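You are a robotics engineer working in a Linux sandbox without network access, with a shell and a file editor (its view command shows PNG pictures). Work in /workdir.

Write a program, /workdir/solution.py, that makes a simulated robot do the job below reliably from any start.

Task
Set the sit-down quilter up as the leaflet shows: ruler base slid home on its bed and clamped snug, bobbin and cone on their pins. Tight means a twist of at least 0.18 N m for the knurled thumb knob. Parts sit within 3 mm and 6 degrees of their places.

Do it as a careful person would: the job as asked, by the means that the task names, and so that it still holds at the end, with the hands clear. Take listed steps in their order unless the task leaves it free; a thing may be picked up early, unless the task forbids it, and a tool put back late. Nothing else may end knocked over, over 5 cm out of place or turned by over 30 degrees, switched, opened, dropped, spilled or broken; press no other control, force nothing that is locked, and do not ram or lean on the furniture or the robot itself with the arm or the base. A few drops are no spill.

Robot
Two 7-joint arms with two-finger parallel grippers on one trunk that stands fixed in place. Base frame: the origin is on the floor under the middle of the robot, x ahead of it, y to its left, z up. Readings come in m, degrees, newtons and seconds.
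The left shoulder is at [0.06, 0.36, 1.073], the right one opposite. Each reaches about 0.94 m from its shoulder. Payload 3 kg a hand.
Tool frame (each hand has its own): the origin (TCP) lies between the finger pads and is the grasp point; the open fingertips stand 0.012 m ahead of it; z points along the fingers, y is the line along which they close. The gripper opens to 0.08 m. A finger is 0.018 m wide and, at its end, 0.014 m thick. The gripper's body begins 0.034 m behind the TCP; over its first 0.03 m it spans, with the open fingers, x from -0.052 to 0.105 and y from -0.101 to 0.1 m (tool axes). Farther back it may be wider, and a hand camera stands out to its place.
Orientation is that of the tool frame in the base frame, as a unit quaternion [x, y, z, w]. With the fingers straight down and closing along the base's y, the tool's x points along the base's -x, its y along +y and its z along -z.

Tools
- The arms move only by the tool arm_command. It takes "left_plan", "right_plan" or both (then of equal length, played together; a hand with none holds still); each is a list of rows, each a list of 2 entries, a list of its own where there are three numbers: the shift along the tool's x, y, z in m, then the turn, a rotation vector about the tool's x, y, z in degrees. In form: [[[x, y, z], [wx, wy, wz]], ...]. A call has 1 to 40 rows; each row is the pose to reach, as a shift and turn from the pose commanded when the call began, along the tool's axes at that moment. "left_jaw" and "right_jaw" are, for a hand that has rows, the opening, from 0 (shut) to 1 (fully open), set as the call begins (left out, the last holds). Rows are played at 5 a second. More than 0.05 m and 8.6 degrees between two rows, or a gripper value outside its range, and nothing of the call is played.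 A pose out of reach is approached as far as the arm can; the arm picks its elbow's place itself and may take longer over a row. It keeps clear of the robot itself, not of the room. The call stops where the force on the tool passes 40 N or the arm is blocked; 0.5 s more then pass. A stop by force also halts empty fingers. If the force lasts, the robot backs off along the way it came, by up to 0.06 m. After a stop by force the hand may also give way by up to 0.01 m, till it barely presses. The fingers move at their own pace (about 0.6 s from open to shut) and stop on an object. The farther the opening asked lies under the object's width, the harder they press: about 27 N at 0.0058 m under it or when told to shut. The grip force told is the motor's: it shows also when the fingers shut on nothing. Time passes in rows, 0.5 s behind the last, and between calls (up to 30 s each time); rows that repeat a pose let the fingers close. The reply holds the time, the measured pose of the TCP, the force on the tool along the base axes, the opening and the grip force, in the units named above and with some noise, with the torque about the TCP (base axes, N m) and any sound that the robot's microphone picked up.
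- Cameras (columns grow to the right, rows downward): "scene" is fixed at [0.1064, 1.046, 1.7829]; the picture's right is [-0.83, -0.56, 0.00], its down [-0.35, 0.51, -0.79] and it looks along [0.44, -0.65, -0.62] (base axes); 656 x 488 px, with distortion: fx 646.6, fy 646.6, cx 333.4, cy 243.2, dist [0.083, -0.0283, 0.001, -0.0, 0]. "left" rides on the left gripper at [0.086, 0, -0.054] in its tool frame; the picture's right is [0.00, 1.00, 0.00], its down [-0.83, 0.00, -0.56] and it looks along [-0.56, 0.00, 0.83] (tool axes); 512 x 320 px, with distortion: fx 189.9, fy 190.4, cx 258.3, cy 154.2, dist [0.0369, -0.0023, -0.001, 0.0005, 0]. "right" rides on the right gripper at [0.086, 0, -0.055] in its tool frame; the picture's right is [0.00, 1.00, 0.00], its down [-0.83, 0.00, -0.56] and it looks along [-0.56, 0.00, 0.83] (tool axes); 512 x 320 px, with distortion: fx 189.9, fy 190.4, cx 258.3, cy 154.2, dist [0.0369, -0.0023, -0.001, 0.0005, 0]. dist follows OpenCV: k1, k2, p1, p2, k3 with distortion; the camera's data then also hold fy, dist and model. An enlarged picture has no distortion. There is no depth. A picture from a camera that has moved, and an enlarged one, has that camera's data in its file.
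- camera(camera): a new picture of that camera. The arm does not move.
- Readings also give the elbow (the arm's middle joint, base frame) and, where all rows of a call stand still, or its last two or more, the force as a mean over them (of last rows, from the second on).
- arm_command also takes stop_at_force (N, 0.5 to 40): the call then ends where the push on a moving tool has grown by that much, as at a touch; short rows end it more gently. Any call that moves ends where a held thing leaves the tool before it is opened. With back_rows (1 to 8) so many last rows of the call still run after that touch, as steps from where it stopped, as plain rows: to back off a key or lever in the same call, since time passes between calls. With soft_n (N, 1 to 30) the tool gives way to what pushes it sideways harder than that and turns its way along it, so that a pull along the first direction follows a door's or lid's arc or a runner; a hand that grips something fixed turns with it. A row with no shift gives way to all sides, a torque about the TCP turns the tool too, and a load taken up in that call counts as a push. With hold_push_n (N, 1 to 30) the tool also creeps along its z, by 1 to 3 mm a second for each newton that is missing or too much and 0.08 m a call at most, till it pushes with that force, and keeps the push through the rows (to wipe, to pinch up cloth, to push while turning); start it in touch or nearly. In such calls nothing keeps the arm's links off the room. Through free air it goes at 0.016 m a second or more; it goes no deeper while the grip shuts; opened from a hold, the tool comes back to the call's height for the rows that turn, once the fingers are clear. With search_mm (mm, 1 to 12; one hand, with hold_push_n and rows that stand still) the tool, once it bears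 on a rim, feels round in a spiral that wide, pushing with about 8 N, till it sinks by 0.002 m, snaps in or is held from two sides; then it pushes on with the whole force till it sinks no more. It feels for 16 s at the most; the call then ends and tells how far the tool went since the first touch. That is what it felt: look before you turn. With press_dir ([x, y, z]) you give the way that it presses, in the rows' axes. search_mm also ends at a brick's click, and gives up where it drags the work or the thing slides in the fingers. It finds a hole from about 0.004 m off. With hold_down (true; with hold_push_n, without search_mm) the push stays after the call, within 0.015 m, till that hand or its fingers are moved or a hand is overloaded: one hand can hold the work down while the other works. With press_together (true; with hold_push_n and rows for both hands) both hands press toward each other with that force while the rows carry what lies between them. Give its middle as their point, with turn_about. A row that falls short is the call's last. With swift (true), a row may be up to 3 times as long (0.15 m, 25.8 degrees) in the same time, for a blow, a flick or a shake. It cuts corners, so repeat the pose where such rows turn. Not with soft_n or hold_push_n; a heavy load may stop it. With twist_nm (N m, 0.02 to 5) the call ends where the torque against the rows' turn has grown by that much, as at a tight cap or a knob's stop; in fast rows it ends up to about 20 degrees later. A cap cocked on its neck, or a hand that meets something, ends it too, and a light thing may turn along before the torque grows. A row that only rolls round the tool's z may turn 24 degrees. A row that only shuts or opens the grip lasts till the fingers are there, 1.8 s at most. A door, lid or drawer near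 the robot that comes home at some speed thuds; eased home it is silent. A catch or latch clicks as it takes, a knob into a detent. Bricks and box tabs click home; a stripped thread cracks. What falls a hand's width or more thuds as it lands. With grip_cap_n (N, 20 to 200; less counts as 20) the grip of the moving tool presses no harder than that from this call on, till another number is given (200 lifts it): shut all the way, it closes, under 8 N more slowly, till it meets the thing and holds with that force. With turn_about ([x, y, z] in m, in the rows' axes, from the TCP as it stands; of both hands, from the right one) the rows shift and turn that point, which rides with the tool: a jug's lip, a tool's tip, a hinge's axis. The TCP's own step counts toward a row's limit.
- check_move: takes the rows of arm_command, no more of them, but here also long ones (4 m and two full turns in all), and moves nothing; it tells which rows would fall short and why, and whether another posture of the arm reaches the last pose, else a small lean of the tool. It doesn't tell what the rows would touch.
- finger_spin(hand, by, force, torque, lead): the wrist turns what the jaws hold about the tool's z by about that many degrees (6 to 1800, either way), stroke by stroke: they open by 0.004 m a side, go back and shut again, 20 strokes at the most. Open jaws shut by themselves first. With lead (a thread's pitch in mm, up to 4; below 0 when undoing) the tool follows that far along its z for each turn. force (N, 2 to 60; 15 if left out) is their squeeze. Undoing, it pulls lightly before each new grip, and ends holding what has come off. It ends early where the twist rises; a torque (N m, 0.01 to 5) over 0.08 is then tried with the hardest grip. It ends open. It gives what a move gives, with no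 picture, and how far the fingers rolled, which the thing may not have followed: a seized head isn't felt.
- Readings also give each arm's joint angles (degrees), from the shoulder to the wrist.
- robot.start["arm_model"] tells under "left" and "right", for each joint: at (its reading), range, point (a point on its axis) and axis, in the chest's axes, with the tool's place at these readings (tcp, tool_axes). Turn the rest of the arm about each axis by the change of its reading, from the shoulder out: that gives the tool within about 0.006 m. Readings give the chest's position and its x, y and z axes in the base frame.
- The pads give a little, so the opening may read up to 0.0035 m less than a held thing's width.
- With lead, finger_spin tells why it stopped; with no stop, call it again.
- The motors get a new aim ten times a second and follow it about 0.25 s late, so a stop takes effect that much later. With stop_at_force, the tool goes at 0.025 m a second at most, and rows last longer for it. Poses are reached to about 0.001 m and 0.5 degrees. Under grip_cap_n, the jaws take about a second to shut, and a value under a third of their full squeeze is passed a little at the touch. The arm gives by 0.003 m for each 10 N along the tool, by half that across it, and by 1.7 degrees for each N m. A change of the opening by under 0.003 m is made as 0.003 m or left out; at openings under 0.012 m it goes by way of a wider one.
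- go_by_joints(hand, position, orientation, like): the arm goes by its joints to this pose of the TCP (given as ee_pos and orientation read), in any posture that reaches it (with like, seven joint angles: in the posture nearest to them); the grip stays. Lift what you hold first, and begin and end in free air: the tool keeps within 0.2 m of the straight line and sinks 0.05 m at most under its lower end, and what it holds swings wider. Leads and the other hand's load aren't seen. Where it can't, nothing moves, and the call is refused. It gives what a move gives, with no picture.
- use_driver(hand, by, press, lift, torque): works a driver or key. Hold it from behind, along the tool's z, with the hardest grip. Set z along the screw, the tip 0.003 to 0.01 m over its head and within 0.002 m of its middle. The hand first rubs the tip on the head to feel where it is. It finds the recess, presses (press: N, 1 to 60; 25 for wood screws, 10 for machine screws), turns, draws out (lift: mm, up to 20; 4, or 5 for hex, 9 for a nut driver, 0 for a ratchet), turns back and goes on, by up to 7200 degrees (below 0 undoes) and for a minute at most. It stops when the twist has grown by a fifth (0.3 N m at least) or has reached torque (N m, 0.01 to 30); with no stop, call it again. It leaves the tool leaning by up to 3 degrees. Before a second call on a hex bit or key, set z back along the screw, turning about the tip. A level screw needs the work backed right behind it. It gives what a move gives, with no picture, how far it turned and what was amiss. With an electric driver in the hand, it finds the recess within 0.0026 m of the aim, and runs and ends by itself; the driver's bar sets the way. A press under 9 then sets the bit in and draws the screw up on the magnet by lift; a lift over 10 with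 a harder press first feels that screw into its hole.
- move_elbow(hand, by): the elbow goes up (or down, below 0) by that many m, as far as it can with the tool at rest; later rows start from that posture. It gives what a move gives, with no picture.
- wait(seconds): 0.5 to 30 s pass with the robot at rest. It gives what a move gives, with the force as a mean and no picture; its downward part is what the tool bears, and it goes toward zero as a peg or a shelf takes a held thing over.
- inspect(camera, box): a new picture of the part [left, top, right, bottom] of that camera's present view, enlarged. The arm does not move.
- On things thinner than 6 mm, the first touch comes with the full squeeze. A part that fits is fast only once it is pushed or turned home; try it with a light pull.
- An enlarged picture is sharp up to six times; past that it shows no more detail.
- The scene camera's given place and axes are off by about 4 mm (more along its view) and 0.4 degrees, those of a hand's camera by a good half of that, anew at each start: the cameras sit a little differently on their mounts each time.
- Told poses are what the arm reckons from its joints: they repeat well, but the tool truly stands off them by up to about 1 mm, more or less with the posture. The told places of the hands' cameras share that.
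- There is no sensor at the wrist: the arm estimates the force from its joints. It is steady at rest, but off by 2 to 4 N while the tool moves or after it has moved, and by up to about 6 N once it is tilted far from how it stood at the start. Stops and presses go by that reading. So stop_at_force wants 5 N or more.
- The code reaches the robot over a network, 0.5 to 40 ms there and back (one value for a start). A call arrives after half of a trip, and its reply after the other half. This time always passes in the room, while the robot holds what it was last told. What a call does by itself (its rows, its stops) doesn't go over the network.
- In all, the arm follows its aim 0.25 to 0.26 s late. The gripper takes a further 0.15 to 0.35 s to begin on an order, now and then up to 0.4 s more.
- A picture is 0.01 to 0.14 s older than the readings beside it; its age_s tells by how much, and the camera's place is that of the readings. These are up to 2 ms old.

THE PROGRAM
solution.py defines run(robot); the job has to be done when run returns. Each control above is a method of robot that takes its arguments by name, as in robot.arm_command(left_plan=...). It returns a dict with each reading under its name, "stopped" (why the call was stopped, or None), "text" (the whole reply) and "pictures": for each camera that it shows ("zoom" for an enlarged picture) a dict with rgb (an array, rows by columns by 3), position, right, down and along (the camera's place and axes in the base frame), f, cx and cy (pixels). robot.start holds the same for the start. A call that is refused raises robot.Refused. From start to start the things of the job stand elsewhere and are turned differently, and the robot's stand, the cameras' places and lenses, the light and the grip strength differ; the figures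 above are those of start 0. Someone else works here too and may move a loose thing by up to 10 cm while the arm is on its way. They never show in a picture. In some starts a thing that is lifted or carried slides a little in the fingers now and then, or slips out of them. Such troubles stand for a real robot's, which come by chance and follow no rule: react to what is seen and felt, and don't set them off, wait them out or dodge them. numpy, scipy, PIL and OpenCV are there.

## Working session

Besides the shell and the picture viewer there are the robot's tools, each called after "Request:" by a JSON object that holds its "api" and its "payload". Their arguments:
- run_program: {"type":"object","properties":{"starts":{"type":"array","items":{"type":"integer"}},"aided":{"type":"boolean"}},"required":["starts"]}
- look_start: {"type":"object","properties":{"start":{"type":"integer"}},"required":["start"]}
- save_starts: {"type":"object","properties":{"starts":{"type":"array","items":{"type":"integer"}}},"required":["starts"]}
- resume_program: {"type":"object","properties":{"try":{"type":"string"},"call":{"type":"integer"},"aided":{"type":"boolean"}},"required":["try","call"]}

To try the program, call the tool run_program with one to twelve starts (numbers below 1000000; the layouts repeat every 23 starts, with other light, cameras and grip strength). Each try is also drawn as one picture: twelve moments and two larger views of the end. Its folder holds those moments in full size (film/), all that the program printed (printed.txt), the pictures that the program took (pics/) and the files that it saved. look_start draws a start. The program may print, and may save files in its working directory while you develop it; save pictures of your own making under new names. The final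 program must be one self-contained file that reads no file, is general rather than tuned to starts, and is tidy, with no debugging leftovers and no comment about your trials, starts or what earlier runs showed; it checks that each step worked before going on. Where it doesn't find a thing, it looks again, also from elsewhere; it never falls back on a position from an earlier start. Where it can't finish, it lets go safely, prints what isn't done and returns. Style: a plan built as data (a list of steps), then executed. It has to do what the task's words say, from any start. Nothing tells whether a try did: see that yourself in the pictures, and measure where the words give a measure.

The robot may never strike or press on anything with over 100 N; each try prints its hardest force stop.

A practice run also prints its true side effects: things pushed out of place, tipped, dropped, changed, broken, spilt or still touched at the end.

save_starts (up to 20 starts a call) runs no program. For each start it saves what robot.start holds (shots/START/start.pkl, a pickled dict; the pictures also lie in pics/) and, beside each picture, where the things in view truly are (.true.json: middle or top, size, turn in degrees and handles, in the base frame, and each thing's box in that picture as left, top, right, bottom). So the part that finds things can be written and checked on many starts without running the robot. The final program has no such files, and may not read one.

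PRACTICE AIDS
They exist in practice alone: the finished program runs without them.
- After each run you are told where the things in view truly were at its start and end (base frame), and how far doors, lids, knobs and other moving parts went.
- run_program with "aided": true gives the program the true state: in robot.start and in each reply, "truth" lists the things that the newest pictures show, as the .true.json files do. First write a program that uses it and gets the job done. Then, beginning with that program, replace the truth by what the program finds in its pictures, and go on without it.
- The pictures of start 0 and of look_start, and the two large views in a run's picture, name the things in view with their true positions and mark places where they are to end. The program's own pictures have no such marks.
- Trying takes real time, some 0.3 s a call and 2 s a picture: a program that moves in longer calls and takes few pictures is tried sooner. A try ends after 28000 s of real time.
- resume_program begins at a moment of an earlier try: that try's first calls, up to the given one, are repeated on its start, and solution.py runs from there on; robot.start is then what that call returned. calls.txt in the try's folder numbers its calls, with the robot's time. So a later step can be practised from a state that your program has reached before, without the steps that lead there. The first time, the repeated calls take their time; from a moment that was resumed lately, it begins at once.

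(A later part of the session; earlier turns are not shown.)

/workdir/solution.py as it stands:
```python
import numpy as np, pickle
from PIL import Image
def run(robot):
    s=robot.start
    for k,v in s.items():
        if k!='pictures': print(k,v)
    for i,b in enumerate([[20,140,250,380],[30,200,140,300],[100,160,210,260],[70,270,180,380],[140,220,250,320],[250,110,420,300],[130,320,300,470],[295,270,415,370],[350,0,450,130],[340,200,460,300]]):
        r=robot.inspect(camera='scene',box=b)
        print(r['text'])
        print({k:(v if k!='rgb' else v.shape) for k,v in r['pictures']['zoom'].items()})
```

View /workdir/pics/m0.png

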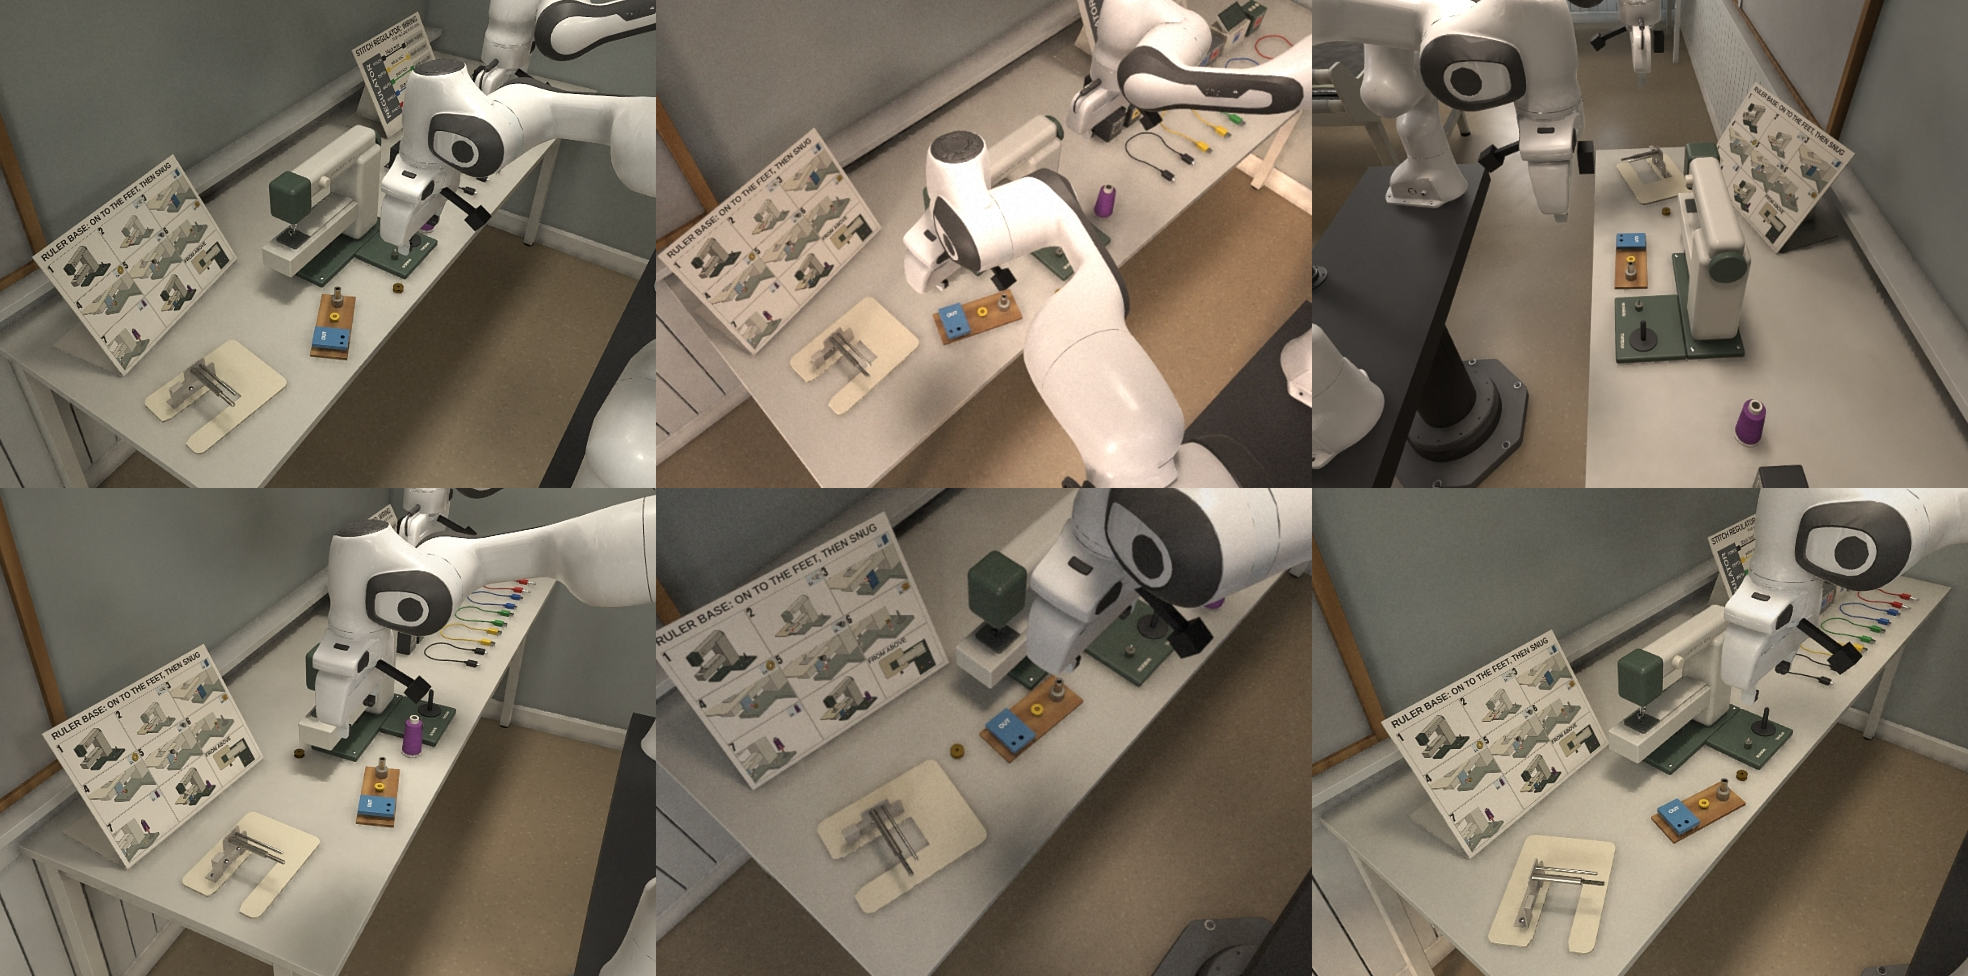

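View /workdir/pics/m1.png

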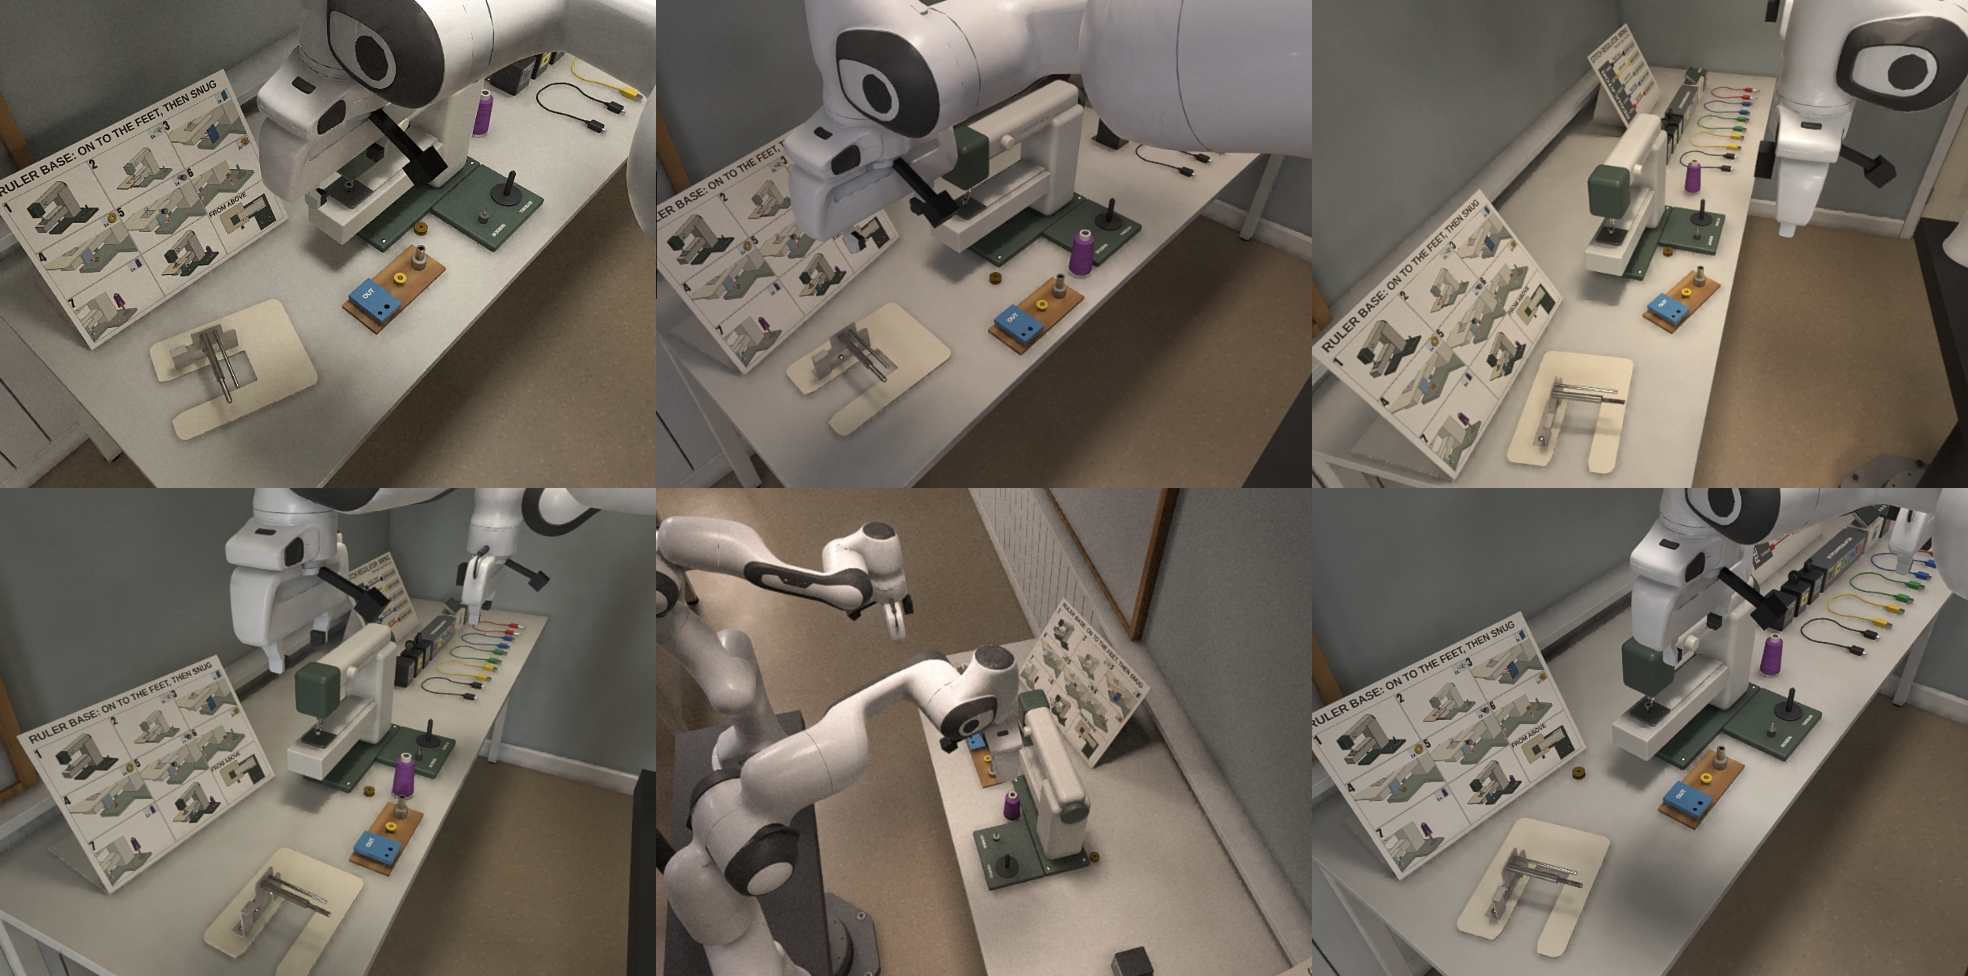

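```bash
mkdir -p /workdir/dev; cd /workdir/dev; cat > lib0.py <<'E'
import numpy as np, pickle, cv2
from scipy.spatial.transform import Rotation as Rot, Slerp
A=np.array
def unit(v): v=np.asarray(v,float); return v/np.linalg.norm(v)
def T(R=np.eye(3),p=(0,0,0)):
    M=np.eye(4); M[:3,:3]=R; M[:3,3]=p; return M
def rv(v): return Rot.from_rotvec(np.asarray(v,float),degrees=True).as_matrix()
def axes(z,x):
    z=unit(z); x=np.asarray(x,float); x=unit(x-z*(x@z)); return np.c_[x,np.cross(z,x),z]
CAM=T(np.c_[[0,1,0],[-0.8269,0,-0.5624],[-0.5624,0,0.8269]],[0.086,0,-0.054])
class Bot:
    def __init__(s,robot):
        s.r=robot; s.last=robot.start; s.n=0
    def call(s,name,**k):
        r=getattr(s.r,name)(**k); s.n+=1
        if 'left_ee_pos' in r: s.last=r
        return r
    def pose(s,h):
        return T(Rot.from_quat(s.last[h+'_orientation']).as_matrix(),s.last[h+'_ee_pos'])
    def rows(s,h,goals,step=0.04,turn=8):
        P0=s.pose(h); cur=P0; rows=[]
        for G in goals:
            d=G[:3,3]-cur[:3,3]; w=Rot.from_matrix(cur[:3,:3].T@G[:3,:3]).as_rotvec(degrees=True)
            n=int(max(1,np.ceil(np.linalg.norm(d)/step),np.ceil(np.linalg.norm(w)/turn)))
            for i in range(1,n+1):
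                M=np.linalg.inv(P0)@T(cur[:3,:3]@rv(w*i/n),cur[:3,3]+d*i/n)
                rows.append([M[:3,3].tolist(),Rot.from_matrix(M[:3,:3]).as_rotvec(degrees=True).tolist()])
            cur=G
        return rows
    def move(s,h,*goals,step=0.04,turn=8,jaw=None,**k):
        if jaw is not None: k[h+'_jaw']=jaw
        for G in goals:
            while True:
                rows=s.rows(h,[G],step,turn)
                r=s.call('arm_command',**{h+'_plan':rows[:40]},**k)
                if len(rows)<=40 or r['stopped']: break
            s.say(h,G)
        return r
    def say(s,h,G=None):
        r=s.last; P=s.pose(h)
        e='' if G is None else 'err %s %.1f'%(np.round((P[:3,3]-G[:3,3])*1000,1),np.degrees(Rot.from_matrix(P[:3,:3].T@G[:3,:3]).magnitude()))
        print(s.n,h,r['t'],r[h+'_ee_pos'],e,'F',r[h+'_force'],'M',r[h+'_wrist_torque'],'gap',r[h+'_finger_gap'],r[h+'_grasp_force'],'q',r[h+'_joint angles'],'STOP '+str(r['stopped']) if r['stopped'] else '')
    def joints(s,h,G,like=None):
        k={} if like is None else {'like':list(like)}
        r=s.call('go_by_joints',hand=h,position=G[:3,3].tolist(),orientation=Rot.from_matrix(G[:3,:3]).as_quat().tolist(),**k); s.say(h,G); return r
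    def zoom(s,cam,box):
        return s.call('inspect',camera=cam,box=[int(b) for b in box])['pictures']['zoom']
    def pic(s,cam):
        return s.call('camera',camera=cam)['pictures'][cam]
def campose(eye,at,down):
    z=unit(A(at,float)-eye); y=unit(A(down,float)-z*(z@A(down,float)))
    return T(np.c_[np.cross(y,z),y,z],eye)@np.linalg.inv(CAM)
def ray(p,u,v):
    x=(u-p['cx'])/p['f']; y=(v-p['cy'])/p.get('fy',p['f'])
    if 'dist' in p:
        x,y=cv2.undistortPoints(A([[[x,y]]],float),np.eye(3),A(p['dist'],float))[0,0]
    return unit(x*A(p['right'])+y*A(p['down'])+A(p['along']))
def onz(p,u,v,z):
    d=ray(p,u,v); o=A(p['position']); return o+d*(z-o[2])/d[2]
def proj(p,X):
    d=np.atleast_2d(X)-A(p['position']); z=d@A(p['along']); x=d@A(p['right'])/z; y=d@A(p['down'])/z
    if 'dist' in p:
        k1,k2,p1,p2,k3=p['dist']; r=x*x+y*y; g=1+k1*r+k2*r*r+k3*r**3
        x,y=x*g+2*p1*x*y+p2*(r+2*x*x),y*g+p1*(r+2*y*y)+2*p2*x*y
    return np.c_[x*p['f']+p['cx'],y*p.get('fy',p['f'])+p['cy']]
def tri(obs):
    M=np.zeros((3,3)); b=np.zeros(3)
    for p,u,v in obs:
        d=ray(p,u,v); Q=np.eye(3)-np.outer(d,d); M+=Q; b+=Q@A(p['position'])
    return np.linalg.solve(M,b)
def load(f):
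    import json
    from PIL import Image
    p=json.load(open(f+'.json')); p['rgb']=A(Image.open(f+'.png').convert('RGB')); return p
E
python3 -c "
from lib0 import *
p=load('../runs/001_start0/pics/001_zoom')
print(onz(p,248,480,.74),onz(p,475,243,.74))
p=load('../runs/001_start0/pics/006_zoom')
for uv in [(291,457),(511,437),(591,345),(381,380)]: print(onz(p,*uv,.74))
"
```

```text
[0.95988781 0.55846209 0.74      ] [1.01900043 0.1427067  0.74      ]
[0.78264617 0.11106876 0.74      ]
[ 0.62744799 -0.02909603  0.74      ]
[ 0.62967427 -0.19742319  0.74      ]
[ 0.77460938 -0.03095274  0.74      ]
```

```bash
cd /workdir/dev; cat > e1.py <<'E'
def run(robot):
    b=Bot(robot)
    c=A([1.04,0.357,0.88]); n=unit([-0.93,-0.13,0.36])
    G=campose(c+n*0.36,c,[0,0,1]); print(G)
    b.move('left',G)
    p=b.pic('left')
    u=unit([0.059,-0.415,0]); v=np.cross(n,u); v*=np.sign(v[2])
    for j in (0.08,-0.012,-0.102):
        for i in (-0.137,0,0.137):
            q=proj(p,[c+u*(i+a)+v*(j+bb) for a in(-.075,.075) for bb in (-.05,.05)])
            b.zoom('left',[*q.min(0),*q.max(0)])
E
cat lib0.py e1.py > ../solution.py
```

```text
(no output)
```

Request:
{"api": "run_program", "payload": {"starts": [0]}}

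```text
start 0: the program ran to its end; ended at 3 s after 11 calls; force stops 0; side effects: none; picture: runs/003_start0/film.png
truly, at the start (base frame, m): slotted ruler base middle [0.759, 0.491, 0.783], turned 82.0 degrees; clamp jaw middle [0.649, 0.255, 0.761], turned -62.0 degrees; thrust washer middle [0.68, 0.195, 0.758], turned -62.0 degrees; brass bobbin middle [0.618, 0.018, 0.745], turned -83.0 degrees; quilting thread cone middle [0.682, -0.239, 0.79], turned 164.0 degrees; knurled thumb knob middle [0.704, 0.149, 0.772], turned -62.0 degrees
truly, at the end (base frame, m): slotted ruler base middle [0.759, 0.491, 0.783], turned 82.0 degrees; clamp jaw middle [0.649, 0.255, 0.761], turned -62.0 degrees; thrust washer middle [0.68, 0.195, 0.758], turned -62.0 degrees; brass bobbin middle [0.618, 0.018, 0.745], turned -83.0 degrees; quilting thread cone middle [0.682, -0.239, 0.79], turned 164.0 degrees; knurled thumb knob middle [0.704, 0.149, 0.772], turned -62.0 degrees; small ribbed board middle [0.675, 0.206, 0.75], turned -62.0 degrees; leaflet middle [1.07, 0.375, 0.873], turned -82.0 degrees
[[-8.13180680e-01 -1.38438953e-01  5.65257084e-01  8.07549618e-01]
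 [-1.13670418e-01  9.90370969e-01  7.90144311e-02  3.24506936e-01]
 [-5.70752881e-01  6.93889390e-18 -8.21086951e-01  1.01361359e+00]
 [ 0.00000000e+00  0.00000000e+00  0.00000000e+00  1.00000000e+00]]
1 left 2.5 [0.8078, 0.3236, 1.0154] err [ 0.3 -0.9  1.8] 0.3 F [0.8, -0.5, -0.2] M [-0.04, -0.01, 0.2] gap 0.0801 0.0 q [2.4, 26.1, -0.2, 103.1, -19.2, 17.6, 26.7]
```

```bash
cd /workdir; ls runs/003_start0/pics | tr '\n' ' '; cat > dev/mont.py <<'E'
import sys
from PIL import Image, ImageDraw
out,cols,*fs=sys.argv[1:]
rot=False
if cols.endswith('r'): rot=True; cols=cols[:-1]
cols=int(cols)
ims=[Image.open(f).convert('RGB') for f in fs]
if rot: ims=[i.rotate(180) for i in ims]
w=max(i.width for i in ims);h=max(i.height for i in ims)
M=Image.new('RGB',(w*cols,h*((len(ims)+cols-1)//cols)))
for k,i in enumerate(ims):
    ImageDraw.Draw(i).text((2,2),fs[k].split('/')[-1][:-4],fill=(255,255,0))
    M.paste(i,(w*(k%cols),h*(k//cols)))
M.save(out)
E
python3 dev/mont.py pics/a.png 3r runs/003_start0/pics/*zoom.png
```

```text
000_left.json 000_left.png 000_right.json 000_right.png 000_scene.json 000_scene.png 002_left.json 002_left.png 003_zoom.json 003_zoom.png 004_zoom.json 004_zoom.png 005_zoom.json 005_zoom.png 006_zoom.json 006_zoom.png 007_zoom.json 007_zoom.png 008_zoom.json 008_zoom.png 009_zoom.json 009_zoom.png 010_zoom.json 010_zoom.png 011_zoom.json 011_zoom.png 
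```

View /workdir/pics/a.png

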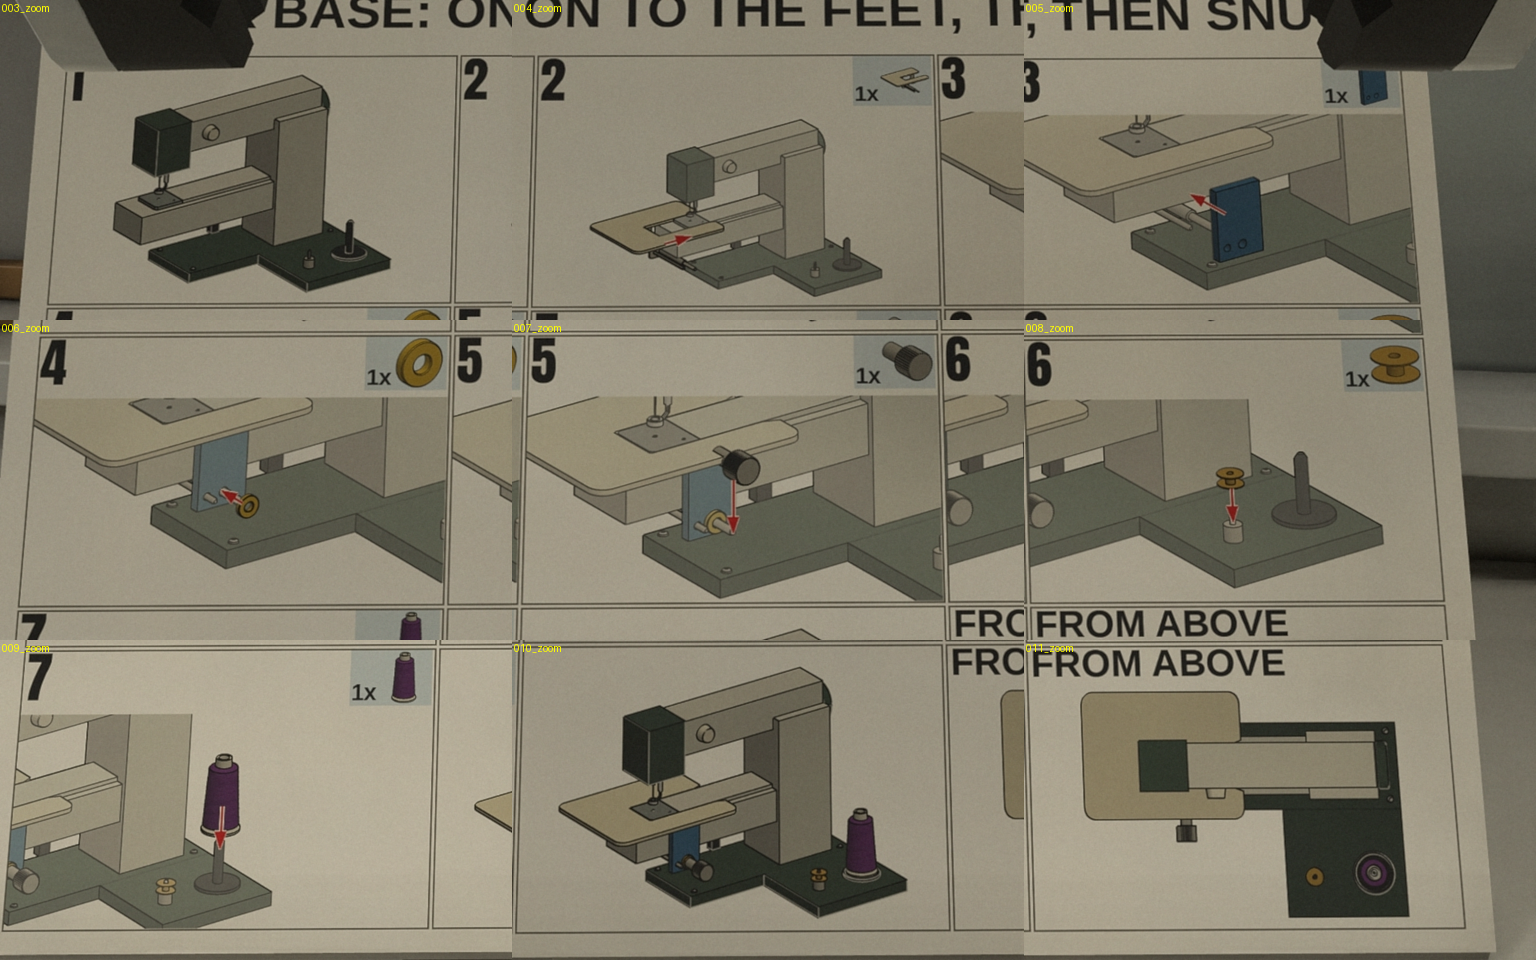

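```bash
cd /workdir/dev; cat >> lib0.py <<'E'
def zoomat(b,h,c,r):
    P=b.pose(h)@CAM; d=np.linalg.inv(P)@np.r_[c,1]
    u=258.3+189.9*d[0]/d[2]; v=154.2+190*d[1]/d[2]; w=190*r/d[2]
    return b.zoom(h,[max(0,u-w*1.6),max(0,v-w),min(511,u+w*1.6),min(319,v+w)])
E
cat > e2.py <<'E'
def run(robot):
    b=Bot(robot); h='left'
    c=A([0.759,0.491,0.77])
    for eye,dn in [([0.70,0.491,1.10],[1,0,0]),([0.52,0.491,0.98],[1,0,0]),([0.60,0.68,0.99],[1,-1,0]),([0.60,0.30,0.99],[1,1,0])]:
        b.move(h,campose(A(eye),c,dn))
        zoomat(b,h,c,0.12); zoomat(b,h,c+[0.03,0,0.02],0.06); zoomat(b,h,c+[-0.05,0,0.03],0.05)
    c=A([0.675,0.206,0.76])
    for eye,dn in [([0.62,0.206,1.0],[1,0,0]),([0.50,0.25,0.92],[1,0,0])]:
        b.move(h,campose(A(eye),c,dn))
        zoomat(b,h,c,0.07)
        for q in ([0.649,0.255,0.761],[0.68,0.195,0.758],[0.704,0.149,0.772]): zoomat(b,h,q,0.04)
    c=A([0.83,0.12,0.85])
    for eye,dn in [([0.55,0.12,1.0],[1,0,0]),([0.45,0.12,0.86],[0,0,1]),([0.62,0.36,0.98],[0,0,1])]:
        b.move(h,campose(A(eye),c,dn))
        zoomat(b,h,c+[0,-0.1,0.03],0.2); zoomat(b,h,c,0.07);zoomat(b,h,c+[0,0,-0.05],0.07); zoomat(b,h,c+[0,-0.12,-0.02],0.08)
E
cat lib0.py e2.py > ../solution.py
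```

```text
(no output)
```

Request:
{"api": "run_program", "payload": {"starts": [0], "aided": true}}

```text
start 0: the program ran to its end; ended at 19 s after 41 calls; force stops 0; side effects: none; picture: runs/004_start0/film.png
truly, at the start (base frame, m): slotted ruler base middle [0.759, 0.491, 0.783], turned 82.0 degrees; clamp jaw middle [0.649, 0.255, 0.761], turned -62.0 degrees; thrust washer middle [0.68, 0.195, 0.758], turned -62.0 degrees; brass bobbin middle [0.618, 0.018, 0.745], turned -83.0 degrees; quilting thread cone middle [0.682, -0.239, 0.79], turned 164.0 degrees; knurled thumb knob middle [0.704, 0.149, 0.772], turned -62.0 degrees
truly, at the end (base frame, m): slotted ruler base middle [0.759, 0.491, 0.783], turned 82.0 degrees; clamp jaw middle [0.649, 0.255, 0.761], turned -62.0 degrees; thrust washer middle [0.68, 0.195, 0.758], turned -62.0 degrees; brass bobbin middle [0.618, 0.018, 0.745], turned -83.0 degrees; quilting thread cone middle [0.682, -0.239, 0.79], turned 164.0 degrees; knurled thumb knob middle [0.704, 0.149, 0.772], turned -62.0 degrees; small ribbed board middle [0.675, 0.206, 0.75], turned -62.0 degrees
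1 left 3.1 [0.7472, 0.4859, 1.0182] err [-9.3 -5.1  2.6] 0.6 F [0.9, 1.4, -0.7] M [0.06, 0.3, 0.27] gap 0.0801 0.0 q [-7.8, 62.6, -4.9, 25.2, 0.0, 115.4, -11.1] 
5 left 5.3 [0.6164, 0.4899, 0.9486] err [-0.4 -1.1 -0.6] 0.3 F [1.4, -0.1, -0.3] M [-0.05, 0.2, 0.19] gap 0.0801 0.1 q [-9.6, 8.6, -3.6, 132.2, 8.6, 25.2, -20.4] 
9 left 7.0 [0.666, 0.6095, 0.9592] err [-0.  -0.2  0.9] 0.2 F [0.7, -0.3, 0.1] M [0.1, 0.1, -0.11] gap 0.0801 0.1 q [-26.9, 25.6, 1.3, 100.5, 17.7, 55.9, -80.2] 
13 left 9.9 [0.6667, 0.3716, 0.9579] err [ 0.7  1.1 -0.7] 0.4 F [0.1, 0.5, -1.3] M [-0.08, 0.19, 0.14] gap 0.0801 0.2 q [16.4, 16.0, -15.4, 117.5, -15.1, 42.5, 57.2] 
17 left 11.9 [0.6795, 0.2056, 0.919] err [-1.  -0.4  0.6] 0.3 F [0.4, 0.7, -0.6] M [0.02, 0.24, 0.36] gap 0.0801 0.0 q [11.0, 38.0, 2.1, 83.2, 3.4, 80.0, 11.6] 
22 left 13.4 [0.5964, 0.2409, 0.8863] err [ 0.9  0.  -0.5] 0.4 F [0.0, -0.6, -1.2] M [-0.01, -0.05, 0.22] gap 0.0801 0.0 q [-0.1, 14.1, 13.4, 136.2, 32.4, 16.6, -15.9] 
27 left 14.9 [0.6514, 0.1208, 0.9916] err [ 0.2  0.8 -0.4] 0.5 F [1.1, 0.4, -1.4] M [-0.15, -0.09, -0.07] gap 0.0801 0.0 q [33.8, 12.6, -12.0, 123.5, -22.9, 20.4, 42.4] 
32 left 17.2 [0.5442, 0.1187, 0.898] err [ 0.1 -1.3 -0.3] 0.6 F [1.6, -0.1, -1.4] M [-0.17, -0.18, 0.16] gap 0.0801 0.0 q [104.6, 60.6, -75.9, 148.9, -22.7, -33.0, 85.6] 
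37 left 18.6 [0.5511, 0.1277, 0.9037] err [-135.7 -155.9  -78.9] 50.3 F [0.6, -2.3, 0.1] M [-0.01, -0.11, 0.17] gap 0.0801 0.1 q [97.3, 46.6, -66.3, 150.1, -3.5, -32.6, 56.3]
```

```bash
cd /workdir; P=runs/004_start0/pics; python3 dev/mont.py pics/a.png 3 $P/00[2-9]_zoom.png $P/01[0-6]_zoom.png;  python3 dev/mont.py pics/b.png 4 $P/01[89]_zoom.png $P/02[0-6]_zoom.png; python3 dev/mont.py pics/c.png 4r $P/02[89]_zoom.png $P/03[0-6]_zoom.png; ls $P | grep png | tr '\n' ' '
```

```text
000_left.png 000_right.png 000_scene.png 002_zoom.png 003_zoom.png 004_zoom.png 007_zoom.png 008_zoom.png 009_zoom.png 011_zoom.png 012_zoom.png 013_zoom.png 015_zoom.png 016_zoom.png 017_zoom.png 020_zoom.png 021_zoom.png 022_zoom.png 023_zoom.png 025_zoom.png 026_zoom.png 027_zoom.png 028_zoom.png 030_zoom.png 031_zoom.png 032_zoom.png 033_zoom.png 036_zoom.png 037_zoom.png 038_zoom.png 039_zoom.png 041_zoom.png 042_zoom.png 043_zoom.png 044_zoom.png Traceback (most recent call last):
  File "/workdir/dev/mont.py", line 7, in <module>
    ims=[Image.open(f).convert('RGB') for f in fs]
         ~~~~~~~~~~^^^
    fp = builtins.open(filename, "rb")
FileNotFoundError: [Errno 2] No such file or directory: 'runs/004_start0/pics/01[89]_zoom.png'
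```

View /workdir/pics/a.png

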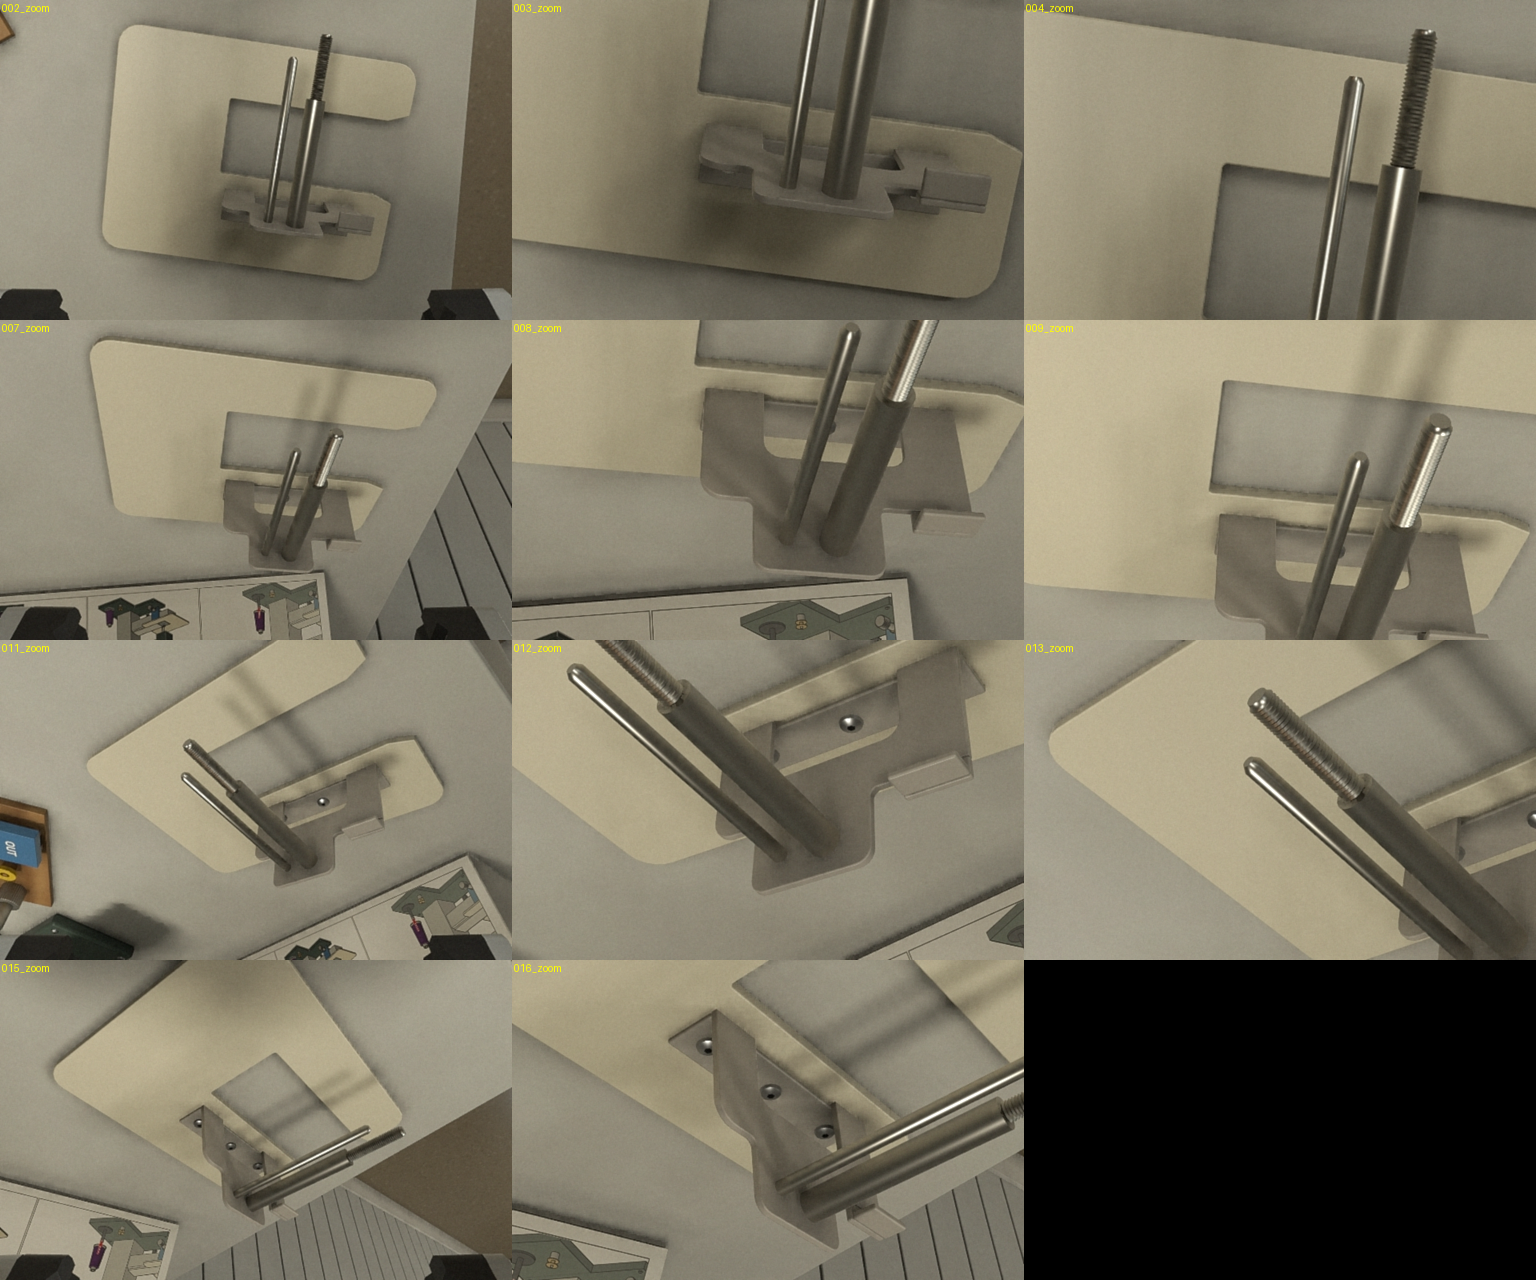

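View /workdir/pics/b.png

```text
The path /workdir/pics/b.png does not exist. Please provide a valid path.
```

View /workdir/pics/c.png

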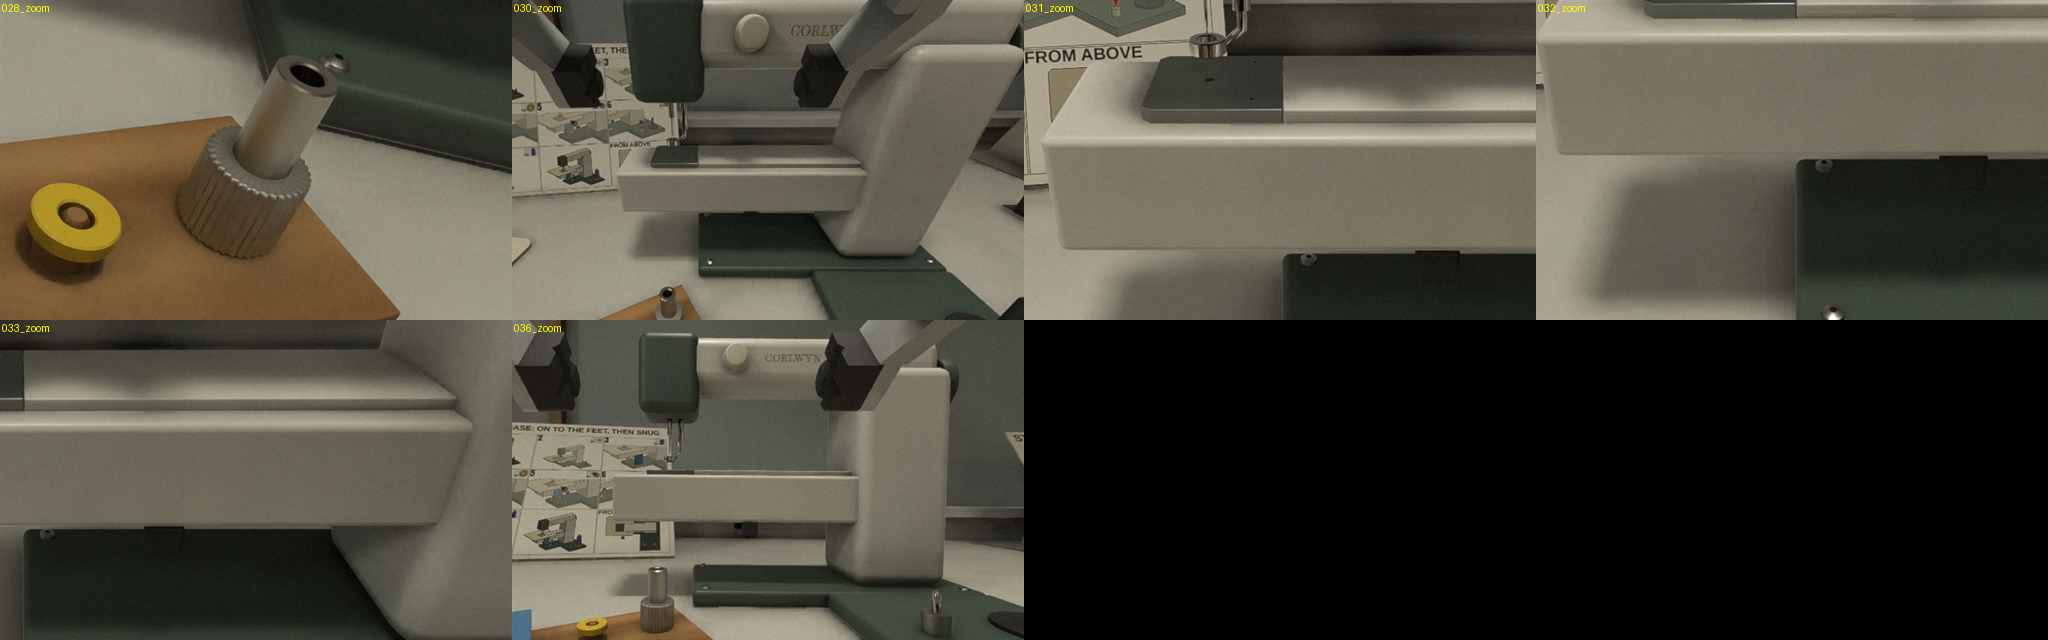

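```bash
cd /workdir; P=runs/004_start0/pics; python3 dev/mont.py pics/b.png 3 $P/02[0-8]_zoom.png; python3 dev/mont.py pics/c.png 3r $P/03[7-9]_zoom.png $P/04[1-4]_zoom.png; head -20 runs/004_start0/calls.txt | cut -c1-200
```

```text
1 3.1 s arm_command
2 3.1 s inspect
3 3.1 s inspect
4 3.1 s inspect
5 5.3 s arm_command
6 5.3 s inspect
7 5.3 s inspect
8 5.3 s inspect
9 7.0 s arm_command
10 7.0 s inspect
11 7.0 s inspect
12 7.0 s inspect
13 9.9 s arm_command
14 9.9 s inspect
15 9.9 s inspect
16 9.9 s inspect
17 11.9 s arm_command
18 11.9 s inspect
19 11.9 s inspect
20 11.9 s inspect
```

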